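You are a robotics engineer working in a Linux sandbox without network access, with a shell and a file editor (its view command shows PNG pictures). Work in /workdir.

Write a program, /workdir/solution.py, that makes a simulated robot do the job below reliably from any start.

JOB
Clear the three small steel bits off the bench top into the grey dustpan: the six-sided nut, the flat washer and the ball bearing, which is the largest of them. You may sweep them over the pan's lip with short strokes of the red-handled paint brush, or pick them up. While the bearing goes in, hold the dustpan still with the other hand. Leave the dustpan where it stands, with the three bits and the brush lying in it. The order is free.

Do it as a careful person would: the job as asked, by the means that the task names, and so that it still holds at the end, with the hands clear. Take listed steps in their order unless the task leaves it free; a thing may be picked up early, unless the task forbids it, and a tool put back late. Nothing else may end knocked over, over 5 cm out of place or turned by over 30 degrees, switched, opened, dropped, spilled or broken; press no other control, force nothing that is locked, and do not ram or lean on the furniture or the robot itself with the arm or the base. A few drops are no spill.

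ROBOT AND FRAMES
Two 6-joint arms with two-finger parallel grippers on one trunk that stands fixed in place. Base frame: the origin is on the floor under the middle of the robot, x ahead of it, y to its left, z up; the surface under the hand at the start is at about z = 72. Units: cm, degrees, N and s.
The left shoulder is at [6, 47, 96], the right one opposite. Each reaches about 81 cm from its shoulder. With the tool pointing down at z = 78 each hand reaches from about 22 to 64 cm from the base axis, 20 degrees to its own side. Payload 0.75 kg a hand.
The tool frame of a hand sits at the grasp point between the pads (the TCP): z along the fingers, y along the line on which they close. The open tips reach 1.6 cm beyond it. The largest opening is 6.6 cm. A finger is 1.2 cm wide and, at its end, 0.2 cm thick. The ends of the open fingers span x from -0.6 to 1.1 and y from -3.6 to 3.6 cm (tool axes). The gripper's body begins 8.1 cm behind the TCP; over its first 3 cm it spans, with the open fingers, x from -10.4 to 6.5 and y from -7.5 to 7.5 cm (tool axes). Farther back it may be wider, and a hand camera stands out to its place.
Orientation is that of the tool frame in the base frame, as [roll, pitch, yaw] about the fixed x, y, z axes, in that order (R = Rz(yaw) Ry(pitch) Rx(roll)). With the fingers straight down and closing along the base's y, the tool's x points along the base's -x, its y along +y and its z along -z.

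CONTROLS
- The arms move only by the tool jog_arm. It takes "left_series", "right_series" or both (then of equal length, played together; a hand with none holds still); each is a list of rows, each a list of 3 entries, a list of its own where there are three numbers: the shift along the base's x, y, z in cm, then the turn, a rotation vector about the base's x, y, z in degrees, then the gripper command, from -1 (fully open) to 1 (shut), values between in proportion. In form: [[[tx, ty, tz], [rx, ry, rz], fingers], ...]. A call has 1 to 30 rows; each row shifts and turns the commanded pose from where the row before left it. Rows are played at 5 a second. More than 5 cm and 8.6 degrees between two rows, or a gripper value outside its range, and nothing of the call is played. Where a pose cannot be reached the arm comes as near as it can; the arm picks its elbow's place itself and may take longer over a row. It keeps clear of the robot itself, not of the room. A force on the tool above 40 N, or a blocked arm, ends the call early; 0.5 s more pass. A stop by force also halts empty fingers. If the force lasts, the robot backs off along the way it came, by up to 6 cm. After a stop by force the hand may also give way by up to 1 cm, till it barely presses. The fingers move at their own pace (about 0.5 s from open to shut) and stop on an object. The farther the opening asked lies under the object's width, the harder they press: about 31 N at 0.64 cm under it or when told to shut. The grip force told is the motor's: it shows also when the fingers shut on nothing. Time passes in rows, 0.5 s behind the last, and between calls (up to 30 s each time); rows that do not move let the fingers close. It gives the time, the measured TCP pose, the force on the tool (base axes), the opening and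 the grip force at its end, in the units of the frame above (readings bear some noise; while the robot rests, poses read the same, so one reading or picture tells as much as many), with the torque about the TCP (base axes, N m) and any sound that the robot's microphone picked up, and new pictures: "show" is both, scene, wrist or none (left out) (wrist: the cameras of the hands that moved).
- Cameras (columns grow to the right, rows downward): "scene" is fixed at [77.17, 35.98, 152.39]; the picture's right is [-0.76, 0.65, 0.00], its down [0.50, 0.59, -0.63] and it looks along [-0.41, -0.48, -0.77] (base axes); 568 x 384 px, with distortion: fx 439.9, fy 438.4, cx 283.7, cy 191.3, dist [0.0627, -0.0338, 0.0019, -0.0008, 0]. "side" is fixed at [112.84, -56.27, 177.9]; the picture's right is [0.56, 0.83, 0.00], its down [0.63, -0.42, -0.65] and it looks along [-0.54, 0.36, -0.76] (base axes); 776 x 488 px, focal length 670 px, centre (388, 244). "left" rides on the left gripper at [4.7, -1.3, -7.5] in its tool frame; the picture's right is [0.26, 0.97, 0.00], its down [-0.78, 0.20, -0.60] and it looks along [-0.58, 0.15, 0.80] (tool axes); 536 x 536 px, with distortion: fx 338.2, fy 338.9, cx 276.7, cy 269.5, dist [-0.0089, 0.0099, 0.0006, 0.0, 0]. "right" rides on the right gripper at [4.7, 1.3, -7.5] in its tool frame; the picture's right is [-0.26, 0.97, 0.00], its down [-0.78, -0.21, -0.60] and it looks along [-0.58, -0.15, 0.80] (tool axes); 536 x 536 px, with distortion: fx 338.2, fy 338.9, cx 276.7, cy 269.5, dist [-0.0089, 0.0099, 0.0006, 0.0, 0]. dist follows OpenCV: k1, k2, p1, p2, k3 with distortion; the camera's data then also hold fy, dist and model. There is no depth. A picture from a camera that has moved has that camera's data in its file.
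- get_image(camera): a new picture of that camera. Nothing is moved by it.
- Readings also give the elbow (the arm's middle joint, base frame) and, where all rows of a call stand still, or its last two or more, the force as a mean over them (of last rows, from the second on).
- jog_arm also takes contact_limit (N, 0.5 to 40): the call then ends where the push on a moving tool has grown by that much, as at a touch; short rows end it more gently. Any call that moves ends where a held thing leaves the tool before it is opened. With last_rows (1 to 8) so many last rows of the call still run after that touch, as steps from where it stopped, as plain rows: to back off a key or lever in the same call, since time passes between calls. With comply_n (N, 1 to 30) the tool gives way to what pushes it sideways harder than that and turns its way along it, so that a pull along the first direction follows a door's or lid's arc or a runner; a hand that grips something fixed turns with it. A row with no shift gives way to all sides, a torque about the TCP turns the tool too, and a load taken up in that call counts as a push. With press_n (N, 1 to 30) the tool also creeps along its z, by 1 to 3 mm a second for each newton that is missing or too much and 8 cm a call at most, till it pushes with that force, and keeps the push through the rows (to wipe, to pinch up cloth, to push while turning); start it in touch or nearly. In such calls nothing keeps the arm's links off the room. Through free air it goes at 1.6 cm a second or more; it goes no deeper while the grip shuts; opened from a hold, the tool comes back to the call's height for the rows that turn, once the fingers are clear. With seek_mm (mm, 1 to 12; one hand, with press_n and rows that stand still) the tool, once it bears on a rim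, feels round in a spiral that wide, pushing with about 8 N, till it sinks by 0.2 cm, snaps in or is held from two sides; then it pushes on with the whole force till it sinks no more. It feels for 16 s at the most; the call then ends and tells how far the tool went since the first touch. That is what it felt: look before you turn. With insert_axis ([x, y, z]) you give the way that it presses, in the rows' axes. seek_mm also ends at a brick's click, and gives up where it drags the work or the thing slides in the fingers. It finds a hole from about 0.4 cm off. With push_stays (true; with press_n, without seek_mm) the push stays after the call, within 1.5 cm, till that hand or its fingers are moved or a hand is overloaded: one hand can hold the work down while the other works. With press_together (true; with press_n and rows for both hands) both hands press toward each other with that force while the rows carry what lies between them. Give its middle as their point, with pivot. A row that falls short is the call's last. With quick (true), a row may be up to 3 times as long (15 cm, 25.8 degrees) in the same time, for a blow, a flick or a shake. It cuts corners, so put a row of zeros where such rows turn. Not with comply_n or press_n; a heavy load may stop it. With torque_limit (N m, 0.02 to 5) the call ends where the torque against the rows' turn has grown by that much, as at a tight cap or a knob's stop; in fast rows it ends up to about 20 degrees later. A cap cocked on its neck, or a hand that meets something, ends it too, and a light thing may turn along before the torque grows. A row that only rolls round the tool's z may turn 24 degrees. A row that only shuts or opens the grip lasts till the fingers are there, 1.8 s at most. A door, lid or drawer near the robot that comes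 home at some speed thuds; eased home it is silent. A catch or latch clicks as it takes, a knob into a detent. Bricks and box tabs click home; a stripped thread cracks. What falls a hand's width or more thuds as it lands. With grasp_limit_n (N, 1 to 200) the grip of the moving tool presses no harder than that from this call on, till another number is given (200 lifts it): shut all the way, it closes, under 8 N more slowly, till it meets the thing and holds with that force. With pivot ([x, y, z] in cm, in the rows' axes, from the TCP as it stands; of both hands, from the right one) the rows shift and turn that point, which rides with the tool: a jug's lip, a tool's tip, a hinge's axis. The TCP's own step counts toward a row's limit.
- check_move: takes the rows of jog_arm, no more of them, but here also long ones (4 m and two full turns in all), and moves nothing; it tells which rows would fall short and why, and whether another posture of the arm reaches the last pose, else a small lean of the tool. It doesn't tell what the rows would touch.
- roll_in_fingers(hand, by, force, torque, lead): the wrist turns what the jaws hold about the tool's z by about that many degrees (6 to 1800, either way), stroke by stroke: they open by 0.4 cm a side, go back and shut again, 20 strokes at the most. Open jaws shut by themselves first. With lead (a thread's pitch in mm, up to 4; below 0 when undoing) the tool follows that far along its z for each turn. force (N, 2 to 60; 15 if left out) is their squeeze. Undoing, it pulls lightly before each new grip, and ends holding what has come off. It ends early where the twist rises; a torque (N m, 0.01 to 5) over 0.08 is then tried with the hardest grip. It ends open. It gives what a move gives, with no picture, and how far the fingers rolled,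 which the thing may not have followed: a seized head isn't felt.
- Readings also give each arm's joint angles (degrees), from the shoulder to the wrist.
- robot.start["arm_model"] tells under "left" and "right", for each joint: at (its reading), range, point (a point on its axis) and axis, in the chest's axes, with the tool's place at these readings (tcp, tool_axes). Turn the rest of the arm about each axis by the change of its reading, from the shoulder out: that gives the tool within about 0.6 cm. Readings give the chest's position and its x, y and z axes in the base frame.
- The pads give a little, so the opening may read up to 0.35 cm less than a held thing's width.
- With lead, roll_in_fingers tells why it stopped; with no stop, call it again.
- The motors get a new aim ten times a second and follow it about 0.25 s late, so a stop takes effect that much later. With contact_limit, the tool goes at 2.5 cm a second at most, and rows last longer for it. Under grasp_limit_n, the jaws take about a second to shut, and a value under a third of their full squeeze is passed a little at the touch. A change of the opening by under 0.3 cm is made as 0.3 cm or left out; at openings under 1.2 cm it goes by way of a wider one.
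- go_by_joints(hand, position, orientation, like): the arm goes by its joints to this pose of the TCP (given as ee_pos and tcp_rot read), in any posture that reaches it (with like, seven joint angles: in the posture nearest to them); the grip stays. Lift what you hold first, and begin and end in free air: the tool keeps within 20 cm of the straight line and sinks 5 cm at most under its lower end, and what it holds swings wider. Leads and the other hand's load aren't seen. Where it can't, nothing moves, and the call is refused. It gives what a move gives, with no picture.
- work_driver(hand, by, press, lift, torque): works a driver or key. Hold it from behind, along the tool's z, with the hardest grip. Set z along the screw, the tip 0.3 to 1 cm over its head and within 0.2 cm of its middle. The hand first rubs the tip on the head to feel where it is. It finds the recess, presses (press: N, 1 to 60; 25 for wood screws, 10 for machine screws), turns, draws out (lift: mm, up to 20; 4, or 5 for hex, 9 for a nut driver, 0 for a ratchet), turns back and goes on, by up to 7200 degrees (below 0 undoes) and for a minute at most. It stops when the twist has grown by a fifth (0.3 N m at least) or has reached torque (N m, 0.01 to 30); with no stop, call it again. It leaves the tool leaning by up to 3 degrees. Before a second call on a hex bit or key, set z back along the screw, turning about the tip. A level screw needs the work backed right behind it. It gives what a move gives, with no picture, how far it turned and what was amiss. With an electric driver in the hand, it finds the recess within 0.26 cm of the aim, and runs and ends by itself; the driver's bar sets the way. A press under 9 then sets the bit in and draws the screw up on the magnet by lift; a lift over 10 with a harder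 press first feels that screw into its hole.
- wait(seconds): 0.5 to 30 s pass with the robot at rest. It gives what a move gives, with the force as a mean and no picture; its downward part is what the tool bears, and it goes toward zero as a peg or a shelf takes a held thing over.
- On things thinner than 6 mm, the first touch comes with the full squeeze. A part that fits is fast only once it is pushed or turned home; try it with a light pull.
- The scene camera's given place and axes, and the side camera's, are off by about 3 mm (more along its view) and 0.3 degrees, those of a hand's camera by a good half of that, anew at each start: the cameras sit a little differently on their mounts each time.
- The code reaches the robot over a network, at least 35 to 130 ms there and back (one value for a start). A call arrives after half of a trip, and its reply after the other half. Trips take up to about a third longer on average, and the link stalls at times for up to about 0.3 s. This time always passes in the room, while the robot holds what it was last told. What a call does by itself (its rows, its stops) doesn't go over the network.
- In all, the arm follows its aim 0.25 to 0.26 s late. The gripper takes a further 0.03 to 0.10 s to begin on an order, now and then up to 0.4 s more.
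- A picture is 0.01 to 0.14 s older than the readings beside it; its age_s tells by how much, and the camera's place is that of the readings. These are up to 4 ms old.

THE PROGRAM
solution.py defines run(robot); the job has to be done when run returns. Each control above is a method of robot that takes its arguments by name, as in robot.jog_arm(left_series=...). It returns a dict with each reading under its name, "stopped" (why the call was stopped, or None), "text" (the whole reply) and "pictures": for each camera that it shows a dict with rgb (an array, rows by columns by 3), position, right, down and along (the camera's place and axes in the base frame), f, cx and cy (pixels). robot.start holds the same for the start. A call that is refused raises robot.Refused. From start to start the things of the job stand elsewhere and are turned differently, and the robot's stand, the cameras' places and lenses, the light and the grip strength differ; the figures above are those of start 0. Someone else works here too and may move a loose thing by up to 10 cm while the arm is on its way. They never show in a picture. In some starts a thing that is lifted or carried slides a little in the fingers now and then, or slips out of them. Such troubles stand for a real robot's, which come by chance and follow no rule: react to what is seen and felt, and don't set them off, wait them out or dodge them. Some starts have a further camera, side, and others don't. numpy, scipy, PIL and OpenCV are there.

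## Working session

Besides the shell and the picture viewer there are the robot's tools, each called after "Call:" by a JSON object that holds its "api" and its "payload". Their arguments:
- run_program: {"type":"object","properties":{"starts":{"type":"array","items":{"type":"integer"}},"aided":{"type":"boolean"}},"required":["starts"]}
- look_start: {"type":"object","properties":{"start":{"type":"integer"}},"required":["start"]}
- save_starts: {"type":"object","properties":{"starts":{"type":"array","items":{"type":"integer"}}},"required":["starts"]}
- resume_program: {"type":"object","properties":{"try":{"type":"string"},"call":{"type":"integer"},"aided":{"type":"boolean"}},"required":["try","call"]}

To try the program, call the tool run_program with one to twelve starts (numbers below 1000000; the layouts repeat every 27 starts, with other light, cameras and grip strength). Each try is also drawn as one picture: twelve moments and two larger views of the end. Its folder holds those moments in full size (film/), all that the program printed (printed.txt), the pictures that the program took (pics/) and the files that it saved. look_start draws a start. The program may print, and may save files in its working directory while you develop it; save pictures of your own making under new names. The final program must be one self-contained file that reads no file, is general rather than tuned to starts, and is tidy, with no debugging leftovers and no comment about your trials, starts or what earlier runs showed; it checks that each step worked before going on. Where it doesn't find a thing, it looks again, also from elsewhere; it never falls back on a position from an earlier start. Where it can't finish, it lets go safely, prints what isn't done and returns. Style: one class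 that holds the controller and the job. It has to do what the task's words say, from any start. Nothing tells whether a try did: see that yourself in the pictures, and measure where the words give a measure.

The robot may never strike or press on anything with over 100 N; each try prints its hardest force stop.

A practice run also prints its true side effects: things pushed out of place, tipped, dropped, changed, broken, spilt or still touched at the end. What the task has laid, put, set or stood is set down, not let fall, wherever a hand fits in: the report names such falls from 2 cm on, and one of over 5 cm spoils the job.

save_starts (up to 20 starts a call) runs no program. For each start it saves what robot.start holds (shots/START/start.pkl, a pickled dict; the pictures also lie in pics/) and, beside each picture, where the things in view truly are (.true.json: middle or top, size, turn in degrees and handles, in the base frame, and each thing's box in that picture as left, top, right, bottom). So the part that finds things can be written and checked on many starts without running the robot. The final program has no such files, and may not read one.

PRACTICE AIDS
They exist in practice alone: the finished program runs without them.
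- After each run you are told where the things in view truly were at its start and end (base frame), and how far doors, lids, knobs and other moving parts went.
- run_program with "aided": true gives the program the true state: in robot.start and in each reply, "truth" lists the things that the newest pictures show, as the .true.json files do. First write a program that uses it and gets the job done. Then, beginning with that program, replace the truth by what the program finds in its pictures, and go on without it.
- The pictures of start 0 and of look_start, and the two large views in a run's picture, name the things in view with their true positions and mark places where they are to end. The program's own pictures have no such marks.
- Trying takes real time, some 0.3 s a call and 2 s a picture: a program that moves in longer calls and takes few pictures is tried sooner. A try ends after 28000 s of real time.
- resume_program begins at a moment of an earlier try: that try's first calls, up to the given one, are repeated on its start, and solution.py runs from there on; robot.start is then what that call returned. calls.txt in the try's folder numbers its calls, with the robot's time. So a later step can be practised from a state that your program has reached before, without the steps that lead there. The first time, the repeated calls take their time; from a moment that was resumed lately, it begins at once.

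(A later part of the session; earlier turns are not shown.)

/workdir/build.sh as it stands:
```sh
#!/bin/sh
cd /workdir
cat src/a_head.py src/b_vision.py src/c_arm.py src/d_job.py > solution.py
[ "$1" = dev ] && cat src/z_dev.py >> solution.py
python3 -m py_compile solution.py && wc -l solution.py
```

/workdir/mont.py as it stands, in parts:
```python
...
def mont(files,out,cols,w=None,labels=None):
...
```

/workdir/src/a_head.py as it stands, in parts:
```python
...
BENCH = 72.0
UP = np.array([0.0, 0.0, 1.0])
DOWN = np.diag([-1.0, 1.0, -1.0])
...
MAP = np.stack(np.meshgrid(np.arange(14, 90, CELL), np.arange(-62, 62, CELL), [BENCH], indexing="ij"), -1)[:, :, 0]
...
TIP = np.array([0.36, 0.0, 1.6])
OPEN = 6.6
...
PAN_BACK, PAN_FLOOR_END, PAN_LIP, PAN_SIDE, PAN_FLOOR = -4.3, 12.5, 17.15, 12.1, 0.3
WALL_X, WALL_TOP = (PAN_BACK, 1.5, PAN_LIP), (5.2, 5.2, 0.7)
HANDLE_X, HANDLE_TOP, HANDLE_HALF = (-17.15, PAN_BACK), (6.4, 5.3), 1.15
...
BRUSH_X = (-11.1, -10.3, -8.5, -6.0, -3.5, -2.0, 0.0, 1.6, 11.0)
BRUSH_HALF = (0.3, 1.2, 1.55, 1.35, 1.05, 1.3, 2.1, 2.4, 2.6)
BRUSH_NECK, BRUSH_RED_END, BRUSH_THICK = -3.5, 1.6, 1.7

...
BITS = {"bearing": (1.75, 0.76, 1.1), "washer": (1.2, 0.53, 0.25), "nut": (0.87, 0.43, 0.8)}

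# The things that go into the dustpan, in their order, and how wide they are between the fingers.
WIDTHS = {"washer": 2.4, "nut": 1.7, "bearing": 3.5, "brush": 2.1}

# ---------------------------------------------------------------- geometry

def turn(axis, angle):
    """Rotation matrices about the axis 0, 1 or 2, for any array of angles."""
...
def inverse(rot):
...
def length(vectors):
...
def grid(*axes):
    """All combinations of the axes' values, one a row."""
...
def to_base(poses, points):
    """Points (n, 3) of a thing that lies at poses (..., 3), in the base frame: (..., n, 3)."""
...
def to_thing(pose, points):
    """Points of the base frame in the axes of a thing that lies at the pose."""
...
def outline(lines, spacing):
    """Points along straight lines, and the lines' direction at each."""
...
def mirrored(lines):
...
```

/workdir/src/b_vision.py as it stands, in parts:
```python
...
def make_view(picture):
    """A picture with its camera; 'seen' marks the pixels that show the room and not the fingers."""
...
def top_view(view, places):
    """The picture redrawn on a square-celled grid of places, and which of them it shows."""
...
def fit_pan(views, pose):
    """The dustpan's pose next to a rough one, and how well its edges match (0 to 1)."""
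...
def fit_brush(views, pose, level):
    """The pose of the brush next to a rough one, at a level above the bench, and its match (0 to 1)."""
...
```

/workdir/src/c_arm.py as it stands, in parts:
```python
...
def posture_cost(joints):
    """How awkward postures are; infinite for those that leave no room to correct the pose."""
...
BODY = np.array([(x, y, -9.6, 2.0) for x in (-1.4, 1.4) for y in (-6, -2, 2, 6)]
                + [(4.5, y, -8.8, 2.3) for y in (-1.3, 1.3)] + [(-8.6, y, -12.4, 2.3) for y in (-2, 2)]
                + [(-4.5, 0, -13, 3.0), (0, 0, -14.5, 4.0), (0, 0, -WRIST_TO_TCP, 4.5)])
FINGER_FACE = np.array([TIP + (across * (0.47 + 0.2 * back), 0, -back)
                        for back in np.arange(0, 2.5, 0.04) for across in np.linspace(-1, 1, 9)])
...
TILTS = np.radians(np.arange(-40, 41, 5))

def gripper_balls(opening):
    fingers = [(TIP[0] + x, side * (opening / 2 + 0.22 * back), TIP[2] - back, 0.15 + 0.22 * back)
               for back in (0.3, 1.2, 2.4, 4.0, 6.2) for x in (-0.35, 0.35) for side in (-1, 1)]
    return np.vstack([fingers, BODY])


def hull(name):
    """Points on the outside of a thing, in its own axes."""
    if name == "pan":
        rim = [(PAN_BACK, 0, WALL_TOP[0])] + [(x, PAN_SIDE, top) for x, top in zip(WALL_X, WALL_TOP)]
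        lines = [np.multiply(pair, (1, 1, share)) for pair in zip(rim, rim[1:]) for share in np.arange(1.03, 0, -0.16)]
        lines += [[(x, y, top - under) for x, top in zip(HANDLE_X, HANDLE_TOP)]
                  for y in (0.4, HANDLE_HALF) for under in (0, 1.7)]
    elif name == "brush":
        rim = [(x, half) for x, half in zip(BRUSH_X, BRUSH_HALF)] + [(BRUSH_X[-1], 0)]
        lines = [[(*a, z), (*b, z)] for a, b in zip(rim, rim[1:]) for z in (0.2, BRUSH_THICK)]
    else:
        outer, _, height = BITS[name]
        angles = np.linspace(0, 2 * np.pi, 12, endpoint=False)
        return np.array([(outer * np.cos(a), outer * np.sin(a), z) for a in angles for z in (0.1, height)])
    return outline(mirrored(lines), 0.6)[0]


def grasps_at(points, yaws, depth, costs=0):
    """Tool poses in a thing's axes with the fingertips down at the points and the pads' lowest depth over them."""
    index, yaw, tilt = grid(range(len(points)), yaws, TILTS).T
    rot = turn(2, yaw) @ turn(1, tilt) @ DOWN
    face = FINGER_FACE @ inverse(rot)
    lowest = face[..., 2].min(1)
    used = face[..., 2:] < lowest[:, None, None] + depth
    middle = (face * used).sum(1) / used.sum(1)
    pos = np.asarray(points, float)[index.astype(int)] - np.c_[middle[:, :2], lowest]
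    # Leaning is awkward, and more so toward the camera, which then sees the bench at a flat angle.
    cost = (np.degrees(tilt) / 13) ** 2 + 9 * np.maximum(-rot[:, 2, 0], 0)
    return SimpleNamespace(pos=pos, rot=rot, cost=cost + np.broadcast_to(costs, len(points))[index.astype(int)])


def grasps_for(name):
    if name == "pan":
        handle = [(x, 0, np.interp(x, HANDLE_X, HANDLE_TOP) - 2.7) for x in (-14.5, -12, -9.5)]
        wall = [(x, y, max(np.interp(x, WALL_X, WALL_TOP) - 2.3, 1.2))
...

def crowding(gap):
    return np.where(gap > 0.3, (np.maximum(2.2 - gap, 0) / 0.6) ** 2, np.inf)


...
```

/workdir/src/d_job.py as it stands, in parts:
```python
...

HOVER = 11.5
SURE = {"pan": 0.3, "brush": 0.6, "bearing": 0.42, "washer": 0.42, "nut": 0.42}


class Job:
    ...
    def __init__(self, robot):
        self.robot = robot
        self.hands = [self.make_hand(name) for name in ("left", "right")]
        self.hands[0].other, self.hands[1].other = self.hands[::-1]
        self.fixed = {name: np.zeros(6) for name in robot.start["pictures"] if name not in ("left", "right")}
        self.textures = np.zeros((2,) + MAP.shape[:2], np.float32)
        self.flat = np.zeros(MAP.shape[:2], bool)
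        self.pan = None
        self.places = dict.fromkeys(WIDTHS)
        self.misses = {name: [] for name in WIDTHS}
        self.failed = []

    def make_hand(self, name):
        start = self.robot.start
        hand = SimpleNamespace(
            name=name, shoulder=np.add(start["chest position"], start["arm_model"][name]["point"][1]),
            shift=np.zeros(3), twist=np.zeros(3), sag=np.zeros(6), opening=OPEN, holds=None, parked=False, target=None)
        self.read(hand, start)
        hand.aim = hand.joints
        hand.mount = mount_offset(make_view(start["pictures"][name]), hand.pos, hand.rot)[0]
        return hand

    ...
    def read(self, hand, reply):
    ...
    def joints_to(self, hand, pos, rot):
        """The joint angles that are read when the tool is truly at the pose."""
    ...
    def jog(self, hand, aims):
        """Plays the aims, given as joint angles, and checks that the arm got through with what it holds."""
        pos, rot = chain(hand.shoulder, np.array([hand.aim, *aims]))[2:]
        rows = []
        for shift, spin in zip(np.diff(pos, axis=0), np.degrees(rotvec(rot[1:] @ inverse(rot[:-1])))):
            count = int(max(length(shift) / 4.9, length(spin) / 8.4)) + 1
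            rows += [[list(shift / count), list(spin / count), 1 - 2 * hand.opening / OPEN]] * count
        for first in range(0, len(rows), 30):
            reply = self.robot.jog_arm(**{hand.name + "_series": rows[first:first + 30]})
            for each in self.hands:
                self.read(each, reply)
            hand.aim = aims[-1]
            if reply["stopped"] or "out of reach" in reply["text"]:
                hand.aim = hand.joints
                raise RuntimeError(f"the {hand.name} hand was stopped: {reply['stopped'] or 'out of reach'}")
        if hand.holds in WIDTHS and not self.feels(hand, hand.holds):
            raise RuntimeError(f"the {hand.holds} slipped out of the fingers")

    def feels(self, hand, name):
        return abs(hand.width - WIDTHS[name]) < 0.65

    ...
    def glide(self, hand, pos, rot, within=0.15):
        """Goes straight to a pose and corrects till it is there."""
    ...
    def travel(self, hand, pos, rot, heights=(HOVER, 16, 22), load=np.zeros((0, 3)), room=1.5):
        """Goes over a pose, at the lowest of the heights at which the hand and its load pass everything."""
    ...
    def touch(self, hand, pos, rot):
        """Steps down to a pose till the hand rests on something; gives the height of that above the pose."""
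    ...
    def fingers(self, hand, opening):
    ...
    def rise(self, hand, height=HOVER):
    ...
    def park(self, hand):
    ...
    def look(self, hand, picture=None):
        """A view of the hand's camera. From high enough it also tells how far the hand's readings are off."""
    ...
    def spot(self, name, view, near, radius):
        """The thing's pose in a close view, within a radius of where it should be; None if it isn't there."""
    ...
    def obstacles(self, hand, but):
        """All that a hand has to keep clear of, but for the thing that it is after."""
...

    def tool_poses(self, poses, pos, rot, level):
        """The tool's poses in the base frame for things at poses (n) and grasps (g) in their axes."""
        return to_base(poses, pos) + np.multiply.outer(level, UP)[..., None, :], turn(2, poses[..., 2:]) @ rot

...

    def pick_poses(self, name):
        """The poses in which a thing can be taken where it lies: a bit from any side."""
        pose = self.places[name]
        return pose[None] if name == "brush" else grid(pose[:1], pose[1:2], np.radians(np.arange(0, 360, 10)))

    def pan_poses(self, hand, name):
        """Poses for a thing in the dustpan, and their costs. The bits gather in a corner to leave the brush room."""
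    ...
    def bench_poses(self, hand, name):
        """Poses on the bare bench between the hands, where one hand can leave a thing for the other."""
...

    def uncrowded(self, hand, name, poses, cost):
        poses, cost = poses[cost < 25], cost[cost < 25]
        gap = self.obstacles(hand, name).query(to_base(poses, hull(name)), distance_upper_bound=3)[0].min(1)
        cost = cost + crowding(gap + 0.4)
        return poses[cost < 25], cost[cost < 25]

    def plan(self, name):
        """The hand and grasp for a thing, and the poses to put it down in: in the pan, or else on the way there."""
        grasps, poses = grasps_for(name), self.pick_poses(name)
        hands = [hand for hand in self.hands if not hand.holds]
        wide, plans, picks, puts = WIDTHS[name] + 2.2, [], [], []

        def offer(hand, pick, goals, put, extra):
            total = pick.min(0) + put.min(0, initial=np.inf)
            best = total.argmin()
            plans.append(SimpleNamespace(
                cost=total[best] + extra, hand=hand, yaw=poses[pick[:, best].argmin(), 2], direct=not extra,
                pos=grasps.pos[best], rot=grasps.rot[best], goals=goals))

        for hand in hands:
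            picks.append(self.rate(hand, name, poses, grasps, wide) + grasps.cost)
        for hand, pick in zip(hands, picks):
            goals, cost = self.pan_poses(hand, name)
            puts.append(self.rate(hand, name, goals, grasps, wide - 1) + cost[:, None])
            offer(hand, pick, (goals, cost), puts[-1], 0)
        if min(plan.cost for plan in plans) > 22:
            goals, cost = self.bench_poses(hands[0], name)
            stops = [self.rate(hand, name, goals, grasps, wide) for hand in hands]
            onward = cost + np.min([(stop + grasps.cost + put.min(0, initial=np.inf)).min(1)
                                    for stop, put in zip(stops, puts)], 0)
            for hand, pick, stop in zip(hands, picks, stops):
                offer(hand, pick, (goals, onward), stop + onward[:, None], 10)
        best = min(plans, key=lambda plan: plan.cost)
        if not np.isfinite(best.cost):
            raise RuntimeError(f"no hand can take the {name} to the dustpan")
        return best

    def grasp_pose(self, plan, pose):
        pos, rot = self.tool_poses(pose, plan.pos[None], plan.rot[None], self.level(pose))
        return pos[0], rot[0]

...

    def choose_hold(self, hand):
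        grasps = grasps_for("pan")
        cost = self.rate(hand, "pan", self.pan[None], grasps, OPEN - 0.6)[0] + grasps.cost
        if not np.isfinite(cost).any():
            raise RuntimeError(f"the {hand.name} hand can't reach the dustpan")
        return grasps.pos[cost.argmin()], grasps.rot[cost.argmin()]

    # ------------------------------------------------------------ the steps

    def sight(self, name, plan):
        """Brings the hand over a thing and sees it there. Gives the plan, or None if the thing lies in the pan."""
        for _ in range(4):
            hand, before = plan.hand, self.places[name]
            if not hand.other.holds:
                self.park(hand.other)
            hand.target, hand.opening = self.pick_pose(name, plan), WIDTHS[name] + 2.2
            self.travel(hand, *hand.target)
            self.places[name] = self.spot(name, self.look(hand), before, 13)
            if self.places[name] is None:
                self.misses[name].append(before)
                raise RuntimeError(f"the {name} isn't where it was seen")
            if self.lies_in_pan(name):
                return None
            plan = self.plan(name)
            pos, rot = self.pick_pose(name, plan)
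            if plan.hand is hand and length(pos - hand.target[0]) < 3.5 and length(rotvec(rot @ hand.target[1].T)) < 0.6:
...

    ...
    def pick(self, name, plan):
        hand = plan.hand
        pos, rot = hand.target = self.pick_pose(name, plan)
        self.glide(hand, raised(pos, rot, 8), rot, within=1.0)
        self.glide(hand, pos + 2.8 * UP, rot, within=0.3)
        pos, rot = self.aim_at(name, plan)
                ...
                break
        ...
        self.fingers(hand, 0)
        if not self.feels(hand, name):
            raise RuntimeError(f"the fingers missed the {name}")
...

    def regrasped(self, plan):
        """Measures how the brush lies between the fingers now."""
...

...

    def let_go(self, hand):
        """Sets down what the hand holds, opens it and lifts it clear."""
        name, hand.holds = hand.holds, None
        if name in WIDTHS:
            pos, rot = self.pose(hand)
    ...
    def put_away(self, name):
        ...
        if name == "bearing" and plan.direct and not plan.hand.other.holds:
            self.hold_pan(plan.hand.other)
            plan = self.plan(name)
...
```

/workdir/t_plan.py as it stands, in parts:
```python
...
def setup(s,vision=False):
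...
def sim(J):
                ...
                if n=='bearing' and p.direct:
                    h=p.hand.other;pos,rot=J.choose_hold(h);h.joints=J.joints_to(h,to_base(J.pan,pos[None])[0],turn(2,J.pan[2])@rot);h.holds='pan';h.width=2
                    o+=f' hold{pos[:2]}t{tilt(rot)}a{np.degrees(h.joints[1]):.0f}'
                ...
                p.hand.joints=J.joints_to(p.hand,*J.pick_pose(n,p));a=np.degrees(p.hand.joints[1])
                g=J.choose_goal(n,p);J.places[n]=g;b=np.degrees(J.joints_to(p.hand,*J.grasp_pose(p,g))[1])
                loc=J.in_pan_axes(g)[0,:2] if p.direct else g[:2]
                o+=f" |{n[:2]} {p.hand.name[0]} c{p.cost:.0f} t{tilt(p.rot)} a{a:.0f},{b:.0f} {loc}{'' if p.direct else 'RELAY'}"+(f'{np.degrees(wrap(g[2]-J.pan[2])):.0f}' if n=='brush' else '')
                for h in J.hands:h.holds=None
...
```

```bash
cd /workdir && python3 - <<'E'
s=open('src/a_head.py').read()
a=s.index('# The things that go into');b=s.index('# ------',a)
s=s[:a]+'''THINGS = ("bearing", "washer", "nut", "brush")


'''+s[b:]
s=s.replace("BRUSH_NECK, BRUSH_RED_END, BRUSH_THICK = -3.5, 1.6, 1.7","BRUSH_RED_END, BRUSH_THICK = 1.6, 1.7")
open('src/a_head.py','w').write(s)

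s=open('src/c_arm.py').read()
a=s.index('def gripper_balls');b=s.index('def crowding')
s=s[:a]+'''def gripper_balls(opening):
    """The balls that fill the fingers and the body, for any array of openings."""
    return np.vstack([FINGER, FINGER * [1, -1, 1, 1], BODY]) + np.multiply.outer(opening, OPENS)


def hull(name):
    """Points on and in a thing, in its own axes."""
    if name == "pan":
        rim = [(PAN_BACK, 0, WALL_TOP[0])] + [(x, PAN_SIDE, top) for x, top in zip(WALL_X, WALL_TOP)]
        lines = [np.multiply(pair, (1, 1, share)) for pair in zip(rim, rim[1:]) for share in np.arange(1.03, 0, -0.16)]
        lines += [[(x, y, top - under) for x, top in zip(HANDLE_X, HANDLE_TOP)]
                  for y in (0.4, HANDLE_HALF) for under in (0, 1.7)]
        return outline(mirrored(lines), 0.6)[0]
    if name == "brush":
        x = np.linspace(BRUSH_X[0], BRUSH_X[-1], 28)
        return np.vstack([np.c_[x, side * np.interp(x, BRUSH_X, BRUSH_HALF), np.full(len(x), z)]
                          for side, z in ((-1, 0.2), (-1, BRUSH_THICK), (0, 0.2), (1, BRUSH_THICK), (1, 0.2))])
    outer, _, height = BITS[name]
    return np.array([(share * outer * np.cos(a), share * outer * np.sin(a), z)
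                     for a in np.arange(10) * np.pi / 5 for share, z in ((1, 0.1), (1, height), (0.4, 0.1))])


def grasps_for(name):
    """Tool poses in a thing's axes, with the thing's width there and a cost.

    The table tells where the fingertips go (x, y, z), the width, and how much worse than the best place it is.
    """
    if name == "pan":
        table = [(x, 0, np.interp(x, HANDLE_X, HANDLE_TOP) - 2.7, 2 * HANDLE_HALF, 0) for x in (-14.5, -12, -9.5)]
        table += [(x, y, max(np.interp(x, WALL_X, WALL_TOP) - 2.3, 1.0), 0.2, 6)
                  for x in (-1.5, 1, 3.5, 6, 8.5) for y in (-PAN_SIDE, PAN_SIDE)]
        yaws, depth = (0, np.pi), 2.2
    elif name == "brush":
        table, yaws, depth = [(-3.5, 0, 0, 2.1, 0), (3.4, 0, 0, 4.8, 3)], (0, np.pi), BRUSH_THICK
    else:
        table, yaws, depth = [(0, 0, 0, 2 * BITS[name][0], 0)], (0,), 0.8 * BITS[name][2]
    index, yaw, tilt = grid(range(len(table)), yaws, TILTS).T
    table = np.array(table, float)[index.astype(int)]
    rot = turn(2, yaw) @ turn(1, tilt) @ DOWN
    face = FINGER_FACE @ inverse(rot)
    lowest = face[..., 2].min(1)
    grips = face[..., 2:] < lowest[:, None, None] + depth
    middle = (face * grips).sum(1) / grips.sum(1)
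    # Leaning is awkward, and more so toward the camera, which then sees the bench at a flat angle.
    cost = table[:, 4] + (np.degrees(tilt) / 13) ** 2 + 9 * np.maximum(-rot[:, 2, 0], 0)
    return SimpleNamespace(pos=table[:, :3] - np.c_[middle[:, :2], lowest], rot=rot, width=table[:, 3], cost=cost)


def one_of(grasps, index):
    return SimpleNamespace(**{key: values[index] for key, values in vars(grasps).items()})


def gaps(pos, rot, balls, obstacles):
    """For each pose of the tool, how far the balls that ride with it stay from the obstacles and the bench."""
    centres, radii = pos[:, None] + balls[..., :3] @ inverse(rot), balls[..., 3]
    free = obstacles.query(centres, distance_upper_bound=7.5)[0] - radii
    headroom = np.where(radii >= BODY[:, 3].min(), centres[..., 2] - radii - BENCH - 1.2, np.inf)
    return np.minimum(free, headroom).min(1, initial=3.0)


'''+s[b:]
s=s.replace('''FINGER_FACE = ''','''FINGER = np.array([(TIP[0] + x, 0.22 * back, TIP[2] - back, 0.15 + 0.22 * back)
                   for back in (0.3, 1.2, 2.4, 4.0, 6.2) for x in (-0.35, 0.35)])
OPENS = np.outer(np.repeat([0.5, -0.5, 0], [len(FINGER), len(FINGER), len(BODY)]), [0, 1, 0, 0])
FINGER_FACE = ''')
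open('src/c_arm.py','w').write(s)

s=open('src/d_job.py').read()
s=s.replace("dict.fromkeys(WIDTHS","dict.fromkeys(THINGS").replace("for name in WIDTHS","for name in THINGS").replace("in WIDTHS and","in THINGS and").replace("if name in WIDTHS","if name in THINGS")
s=s.replace("holds=None, parked=False, target=None)","holds=None, grip=0,\n            parked=False, target=None)")
s=s.replace("not self.feels(hand, hand.holds)","not self.feels(hand)").replace("self.feels(hand, name)","self.feels(hand)")
s=s.replace('''    def feels(self, hand, name):
        return abs(hand.width - WIDTHS[name]) < 0.65''','''    def feels(self, hand):
        return abs(hand.width - hand.grip + 0.15) < 0.6''')
a=s.index('    def tool_poses');b=s.index('    def pick_poses')
s=s[:a]+'''    def tool_poses(self, name, poses, grasps):
        """The tool's poses in the base frame for a thing at poses (n, 3) and grasps (g): (n, g) of them."""
        level = np.zeros(len(poses)) if name == "pan" else self.level(poses)
        pos = to_base(poses, grasps.pos.reshape(-1, 3)) + np.outer(level, UP)[:, None]
        return pos, turn(2, poses[:, 2:]) @ grasps.rot

    def tool_pose(self, name, pose, grasp):
        return tuple(part[0, 0] for part in self.tool_poses(name, pose[None], grasp))

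    def rate(self, hand, name, poses, grasps, spare):
        """What it costs to have a thing at each of the poses in each of the grasps, opened by spare."""
        pos, rot = self.tool_poses(name, poses, grasps)
        cost = posture_cost(self.joints_to(hand, pos, rot))
        for owner, (tried_pos, tried_rot) in self.failed:
            if owner is hand:
                cost += 5 * np.exp(-(length(pos - tried_pos) / 4) ** 2 - ((rot - tried_rot) ** 2).sum((-1, -2)) / 0.4)
        fits = cost < 30
        openings = np.broadcast_to(np.minimum(grasps.width + spare, OPEN), cost.shape)[fits]
        cost[fits] += crowding(gaps(pos[fits], rot[fits], gripper_balls(openings), self.obstacles(hand, name)))
        return np.where(fits, cost, np.inf)

'''+s[b:]
a=s.index('    def uncrowded');b=s.index('    # ------------------------------------------------------------ the steps')
s=s[:a]+'''    def uncrowded(self, hand, name, poses, cost):
        poses, cost = poses[cost < 25], cost[cost < 25]
        gap = self.obstacles(hand, name).query(to_base(poses, hull(name)), distance_upper_bound=3)[0].min(1)
        cost = cost + np.where(gap > 0.9, crowding(gap + 0.3), np.inf)
        return poses[cost < 25], cost[cost < 25]

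    def rate_holds(self, hand, goals):
        """The grasps on the dustpan, and what each costs while the other hand works at each of the goals."""
        grasps = grasps_for("pan")
        cost = self.rate(hand, "pan", self.pan[None], grasps, HOLD_SPARE) + grasps.cost
        pos, rot = self.tool_poses("pan", self.pan[None], grasps)
        apart = length(goals[:, None, :2] - (pos + rot @ [-2, 0, -10])[..., :2])
        return grasps, cost + (np.maximum(24 - apart, 0) / 2.5) ** 2

    def plan(self, name):
        """The hand and grasp for a thing, and the poses to put it down in: in the pan, or else on the way there."""
        grasps, poses = grasps_for(name), self.pick_poses(name)
        hands = [hand for hand in self.hands if not hand.holds]
        picks = [self.rate(hand, name, poses, grasps, PICK_SPARE) + grasps.cost for hand in hands]
        plans, puts = [], []

        def offer(hand, pick, goals, put, extra):
            total = pick.min(0) + put.min(0, initial=np.inf)
            best = total.argmin()
            if np.isfinite(total[best]):
                plans.append(SimpleNamespace(
                    cost=total[best] + extra, direct=not extra, hand=hand, grasp=one_of(grasps, best),
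                    yaw=poses[pick[:, best].argmin(), 2], goals=goals, goal=goals[0][put[:, best].argmin()]))

        for hand, pick in zip(hands, picks):
            goals, cost = self.pan_poses(hand, name)
            if name == "bearing" and not hand.other.holds:
                cost = cost + self.rate_holds(hand.other, goals)[1].min(1)
            puts.append(self.rate(hand, name, goals, grasps, PUT_SPARE) + cost[:, None])
            offer(hand, pick, (goals, cost), puts[-1], 0)
        if all(plan.cost > 22 for plan in plans):
            goals, cost = self.bench_poses(hands[0], name)
            stops = [self.rate(hand, name, goals, grasps, PICK_SPARE) for hand in hands]
            onward = cost + np.min([(stop + grasps.cost + put.min(0, initial=np.inf)).min(1)
                                    for stop, put in zip(stops, puts)], 0)
            for hand, pick, stop in zip(hands, picks, stops):
                offer(hand, pick, (goals, onward), stop + onward[:, None], 10)
        if not plans:
            raise RuntimeError(f"no hand can take the {name} to the dustpan")
        return min(plans, key=lambda plan: plan.cost)

    def pick_pose(self, name, plan):
        pose = self.places[name]
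        return self.tool_pose(name, pose if name == "brush" else np.r_[pose[:2], plan.yaw], plan.grasp)

    def choose_goal(self, name, plan):
        """The best of the plan's poses for the thing as it is held, with little turning of the wrist."""
        hand, (poses, cost) = plan.hand, plan.goals
        roll = self.joints_to(hand, *self.tool_poses(name, poses, plan.grasp))[:, 0, 5]
        cost = cost + self.rate(hand, name, poses, plan.grasp, PUT_SPARE)[:, 0] + 0.5 * np.abs(roll - hand.joints[5])
        if not np.isfinite(cost).any():
            raise RuntimeError(f"there is no room to put the {name} down")
        return poses[cost.argmin()]

'''+s[b:]
s=s.replace("hand.target, hand.opening = self.pick_pose(name, plan), WIDTHS[name] + 2.2","hand.target, hand.opening = self.pick_pose(name, plan), min(plan.grasp.width + PICK_SPARE, OPEN)")
s=s.replace('''        pos, rot = hand.target = self.pick_pose(name, plan)
''','''        pos, rot = hand.target = self.pick_pose(name, plan)
        hand.grip, hand.opening = plan.grasp.width, min(plan.grasp.width + PICK_SPARE, OPEN)
''')
a=s.index('    def regrasped');b=s.index('    def let_go')
s=s[:a]+'''    def measure_grasp(self, hand, grasp):
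        """Sees how the brush lies between the fingers now."""
        view = self.look(hand)
        pos, rot = self.pose(hand)
        frame = rot @ grasp.rot.T
        origin = pos - frame @ grasp.pos
        pose, match = fit_brush([view], [*origin[:2], np.arctan2(frame[1, 0], frame[0, 0])], origin[2] - BENCH)
        if match > SURE["brush"]:
            grasp.pos = np.r_[to_thing(pose, pos)[:2], grasp.pos[2]]

    def set_down(self, name, plan):
        hand, grasp = plan.hand, plan.grasp
        goal = self.choose_goal(name, plan)
        hand.target = self.tool_pose(name, goal, grasp)
        load = (hull(name) - grasp.pos) @ grasp.rot
        self.travel(hand, *hand.target, np.arange(3, 11), load, 2.2 if name == "brush" else 1.4)
        if name == "brush":
            self.measure_grasp(hand, grasp)
        pos, rot = self.tool_pose(name, goal, grasp)
        self.glide(hand, pos + 3 * UP, rot, within=0.4)
        self.touch(hand, pos, rot)
        hand.holds = None
        self.places[name] = goal
        self.fingers(hand, grasp.width + PUT_SPARE)
        self.rise(hand)
        self.places[name] = self.spot(name, self.look(hand), goal, 6)

    def hold_pan(self, hand, goal):
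        self.park(hand.other)
        grasps, cost = self.rate_holds(hand, goal[None])
        grasp = one_of(grasps, cost.argmin())
        hand.grip, hand.opening = grasp.width, grasp.width + HOLD_SPARE
        hand.target = self.tool_pose("pan", self.pan, grasp)
        self.travel(hand, *hand.target)
        pose, match = fit_pan([self.look(hand)], self.pan)
        if match < SURE["pan"]:
            pose = self.pan
        self.glide(hand, *self.tool_pose("pan", pose, grasp))
        self.fingers(hand, 0)
        if not self.feels(hand):
            raise RuntimeError("the fingers missed the dustpan")
        hand.holds = "pan"

'''+s[b:]
s=s.replace("self.hold_pan(plan.hand.other)","self.hold_pan(plan.hand.other, plan.goal)")
s=s.replace("HOVER = 11.5\n","HOVER = 11.5\nPICK_SPARE, PUT_SPARE, HOLD_SPARE = 2.2, 1.2, 3.8\n")
open('src/d_job.py','w').write(s)

s=open('t_plan.py').read()
s=s.replace("WIDTHS","THINGS").replace("pos,rot=J.choose_hold(h);","G,c=J.rate_holds(h,p.goal[None]);G=one_of(G,c.argmin());pos,rot=G.pos,G.rot;").replace("J.grasp_pose(p,g)","J.tool_pose(n,g,p.grasp)").replace("tilt(p.rot)}","tilt(p.grasp.rot)}{'F' if p.grasp.width>4 else ''}")
open('t_plan.py','w').write(s)
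E
./build.sh; wc -l src/*
(python3 t_plan.py "range(0,14)" > o1.txt 2>&1 & python3 t_plan.py "range(14,27)" > o2.txt 2>&1; wait); cat o1.txt o2.txt
cat > t_flat.py <<'E'
from t_plan import *
from mont import mont
ims=[]
for s in (5,8,13,16,0,1):
    J=setup(s,True);st=load(s)
    top=top_view(make_view(st['pictures']['scene']),MAP)[0][...,::-1].clip(0,255).astype(np.uint8).copy()
    top[J.flat,1]=top[J.flat,1]//2+100
    ims.append(top[::-1,::-1].copy())
mont(ims,'v/a.png',2)
E
python3 t_flat.py
```

```text
1145 solution.py
  115 src/a_head.py
  342 src/b_vision.py
  131 src/c_arm.py
  557 src/d_job.py
 1145 total
0  hold[-1.9 12.1]t0a61 |be l c11 t25 a61,75 [ 9.3 -6. ] |wa l c26 t35 a73,58 [28.  0.]RELAY |wa r c4 t0 a63,57 [ 9.3 -1.2] |nu l c17 t15 a67,74 [10.5 -9.6] |br r c4 t0 a65,55 [5. 1.]-120 7s
1  hold[-14.9   0. ]t0a52 |be l c2 t10 a45,59 [-0.3  4.8] |wa l c3 t0 a48,51 [2.1 8.4] |nu l c8 t10 a40,66 [-1.5 -1.2] |br r c11 t10 a70,72 [ 4. -1.]60 5s
2  hold[-14.9   0. ]t10a42 |be l c13 t-15 a53,72 [2.1 8.4] |wa l c18 t35 a54,75 [-0.3  4.8] |nu l c20 t25 a62,74 [4.5 4.8] |br r c15 t15F a44,71 [ 5. -0.]-120 3s
3  hold[-14.9   0. ]t5a54 |be l c2 t5 a35,62 [-0.3  4.8] |wa l c6 t10 a67,62 [2.1 8.4] |nu l c9 t0 a40,61 [5.7 7.2] |br r c31 t20 a71,51 [ 34. -20.]RELAY-77 |br r c16 t20F a45,72 [ 6. -0.]-120 5s
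4  hold[-14.9   0. ]t10a42 |be l c7 t10 a45,71 [2.1 7.2] |wa l c14 t0 a63,76 [-1.5  6. ] |nu r c12 t20 a72,68 [-0.3  1.2] |br r c5 t5 a63,65 [ 4. -1.]60 5s
5  hold[-14.1   0. ]t0a41 |be l c0 t0 a34,54 [9.3 7.2] |wa l c3 t0 a67,59 [9.3 2.4] |nu l c5 t5 a61,59 [4.5 8.4] |br r c20 t20F a76,60 [ 5. -1.]120 6s
6  hold[-14.9   0. ]t10a60 |be l c7 t10 a46,69 [2.1 8.4] |wa l c12 t0 a54,76 [-1.5  6. ] |nu l c13 t20 a49,71 [2.1 3.6] |br r c32 t40F a61,77 [5. 0.]-120 3s
7  hold[-14.9   0. ]t5a44 |be l c5 t0 a37,69 [2.1 8.4] |wa l c8 t0 a64,71 [-1.5  6. ] |nu l c12 t-10 a60,71 [2.1 3.6] |br r c11 t5F a68,70 [ 5. -0.]-120 5s
8  hold[  0.5 -12.1]t35a76 |be l c4 t0 a44,67 [-0.3  6. ] |wa l c8 t10 a61,70 [3.3 8.4] |nu l c8 t0 a50,70 [-1.5  1.2] |FAIL no hand can take the brush to the dustpan 4s
9  hold[ 0.6 12.1]t0a58 |be l c0 t0 a40,58 [ 9.3 -8.4] |wa l c2 t0 a51,64 [ 9.3 -3.6] |nu l c5 t0 a43,67 [10.5 -0. ] |br r c4 t0 a55,67 [5. 1.]-120 6s
10  hold[-15.   0.]t20a69 |be l c5 t-5 a33,69 [-0.3  4.8] |wa l c5 t0 a41,70 [2.1 8.4] |nu l c14 t15 a47,66 [4.5 6. ] |br r c36 t0F a66,47 [ 32. -12.]RELAY-87 |br l c22 t25 a65,78 [ 8. -0.]-90 4s
11  hold[ 8.9 12.1]t10a66 |be l c1 t0 a38,59 [ 9.3 -7.2] |wa l c4 t-5 a65,62 [ 9.3 -2.4] |nu l c8 t-10 a67,63 [ 4.5 -7.2] |br r c21 t-30F a67,73 [ 4. -0.]60 5s
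12  hold[ 0.6 12.1]t0a70 |be l c3 t10 a37,68 [ 9.3 -7.2] |wa l c8 t15 a67,65 [10.5 -2.4] |nu l c9 t10 a49,71 [10.5  1.2] |br r c11 t25 a50,71 [5. 1.]-120 3s
13  hold[-14.9   0. ]t15a69 |be l c6 t5 a40,68 [2.1 8.4] |wa l c8 t0 a53,72 [-1.5  6. ] |nu l c11 t15 a46,70 [2.1 3.6] |br r c41 t25F a76,64 [38. -8.]RELAY-58 |br l c17 t30 a63,73 [ 7. -0.]-90 4s
14  hold[ 0.6 12.1]t0a58 |be l c2 t15 a40,58 [ 9.3 -8.4] |wa l c2 t0 a53,57 [ 9.3 -3.6] |nu l c4 t0 a46,62 [10.5 -0. ] |br r c3 t0 a48,64 [5. 1.]-120 8s
15  hold[-12.4   0. ]t5a51 |be l c4 t0 a54,65 [2.1 8.4] |wa l c5 t5 a51,69 [-1.5  4.8] |nu l c10 t10 a47,66 [0.9 2.4] |br r c4 t0 a54,60 [ 4. -1.]60 6s
16  |be l c45 t0 a42,63 [32.  2.]RELAY hold[  5.6 -12.1]t0a66 |be r c25 t40 a59,78 [9.3 6. ] |wa l c6 t-5 a47,67 [10.5  1.2] |nu l c8 t0 a38,66 [10.5 -2.4] |br r c21 t0 a65,61 [32. -6.]RELAY108 |br l c9 t-10 a64,66 [ 5. -1.]120 5s
17  hold[-14.9   0. ]t5a62 |be l c3 t5 a40,68 [-0.3  4.8] |wa l c5 t5 a65,65 [2.1 8.4] |nu l c11 t0 a39,70 [5.7 7.2] |br r c24 t30F a65,76 [6. 0.]-120 4s
18  |be l c17 t15 a40,57 [28. 10.]RELAY hold[-14.1   0. ]t0a56 |be r c8 t25 a65,61 [ 9.3 -7.2] |wa l c13 t20 a59,72 [ 4.5 -6. ] |nu l c17 t10 a63,73 [ 2.1 -8.4] |br r c9 t0 a50,69 [3. 0.]60 6s
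19  hold[ 0.6 12.1]t0a58 |be l c1 t0 a34,68 [ 9.3 -8.4] |wa l c5 t15 a63,68 [ 9.3 -3.6] |nu l c10 t20 a40,66 [ 5.7 -6. ] |br r c8 t15 a50,65 [ 4. -0.]60 5s
20  hold[-14.1   0. ]t0a42 |be l c0 t0 a37,59 [9.3 7.2] |wa l c3 t0 a51,63 [9.3 2.4] |nu l c6 t5 a44,65 [4.5 8.4] |br r c5 t0 a46,59 [4. 1.]-60 7s
21  hold[ 0.6 12.1]t0a53 |be l c1 t10 a38,59 [ 9.3 -8.4] |wa l c2 t0 a53,61 [ 9.3 -3.6] |nu l c5 t0 a47,67 [10.5 -0. ] |br r c4 t0 a52,57 [5. 1.]-120 8s
22  |be l c14 t0 a46,52 [28.  8.]RELAY hold[-14.1   0. ]t0a55 |be r c5 t20 a64,62 [ 9.3 -7.2] |wa l c14 t20 a60,73 [ 4.5 -6. ] |nu l c20 t15 a62,69 [ 0.9 -7.2] |FAIL no hand can take the brush to the dustpan 6s
23  hold[-14.1   0. ]t0a58 |be l c0 t0 a36,51 [9.3 7.2] |wa l c3 t0 a51,55 [9.3 2.4] |nu l c5 t5 a42,55 [4.5 8.4] |br r c14 t20 a73,70 [4. 1.]-60 5s
24  hold[-1.9 12.1]t0a55 |be l c0 t0 a39,62 [ 9.3 -7.2] |wa l c4 t-5 a55,68 [ 9.3 -2.4] |nu l c5 t5 a48,64 [ 4.5 -8.4] |br r c5 t0 a46,53 [5. 1.]-120 7s
25  hold[-14.9   0. ]t10a40 |be l c6 t10 a53,68 [2.1 7.2] |wa l c13 t0 a64,76 [-1.5  6. ] |nu l c14 t25 a62,69 [0.9 2.4] |br r c5 t0 a53,62 [ 4. -1.]60 5s
26  hold[ -1.9 -12.1]t5a67 |be l c3 t0 a36,65 [2.1 7.2] |wa l c4 t5 a48,64 [-1.5  3.6] |nu l c8 t0 a35,59 [-1.5  7.2] |br r c23 t30F a59,74 [5. 0.]-120 5s
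```

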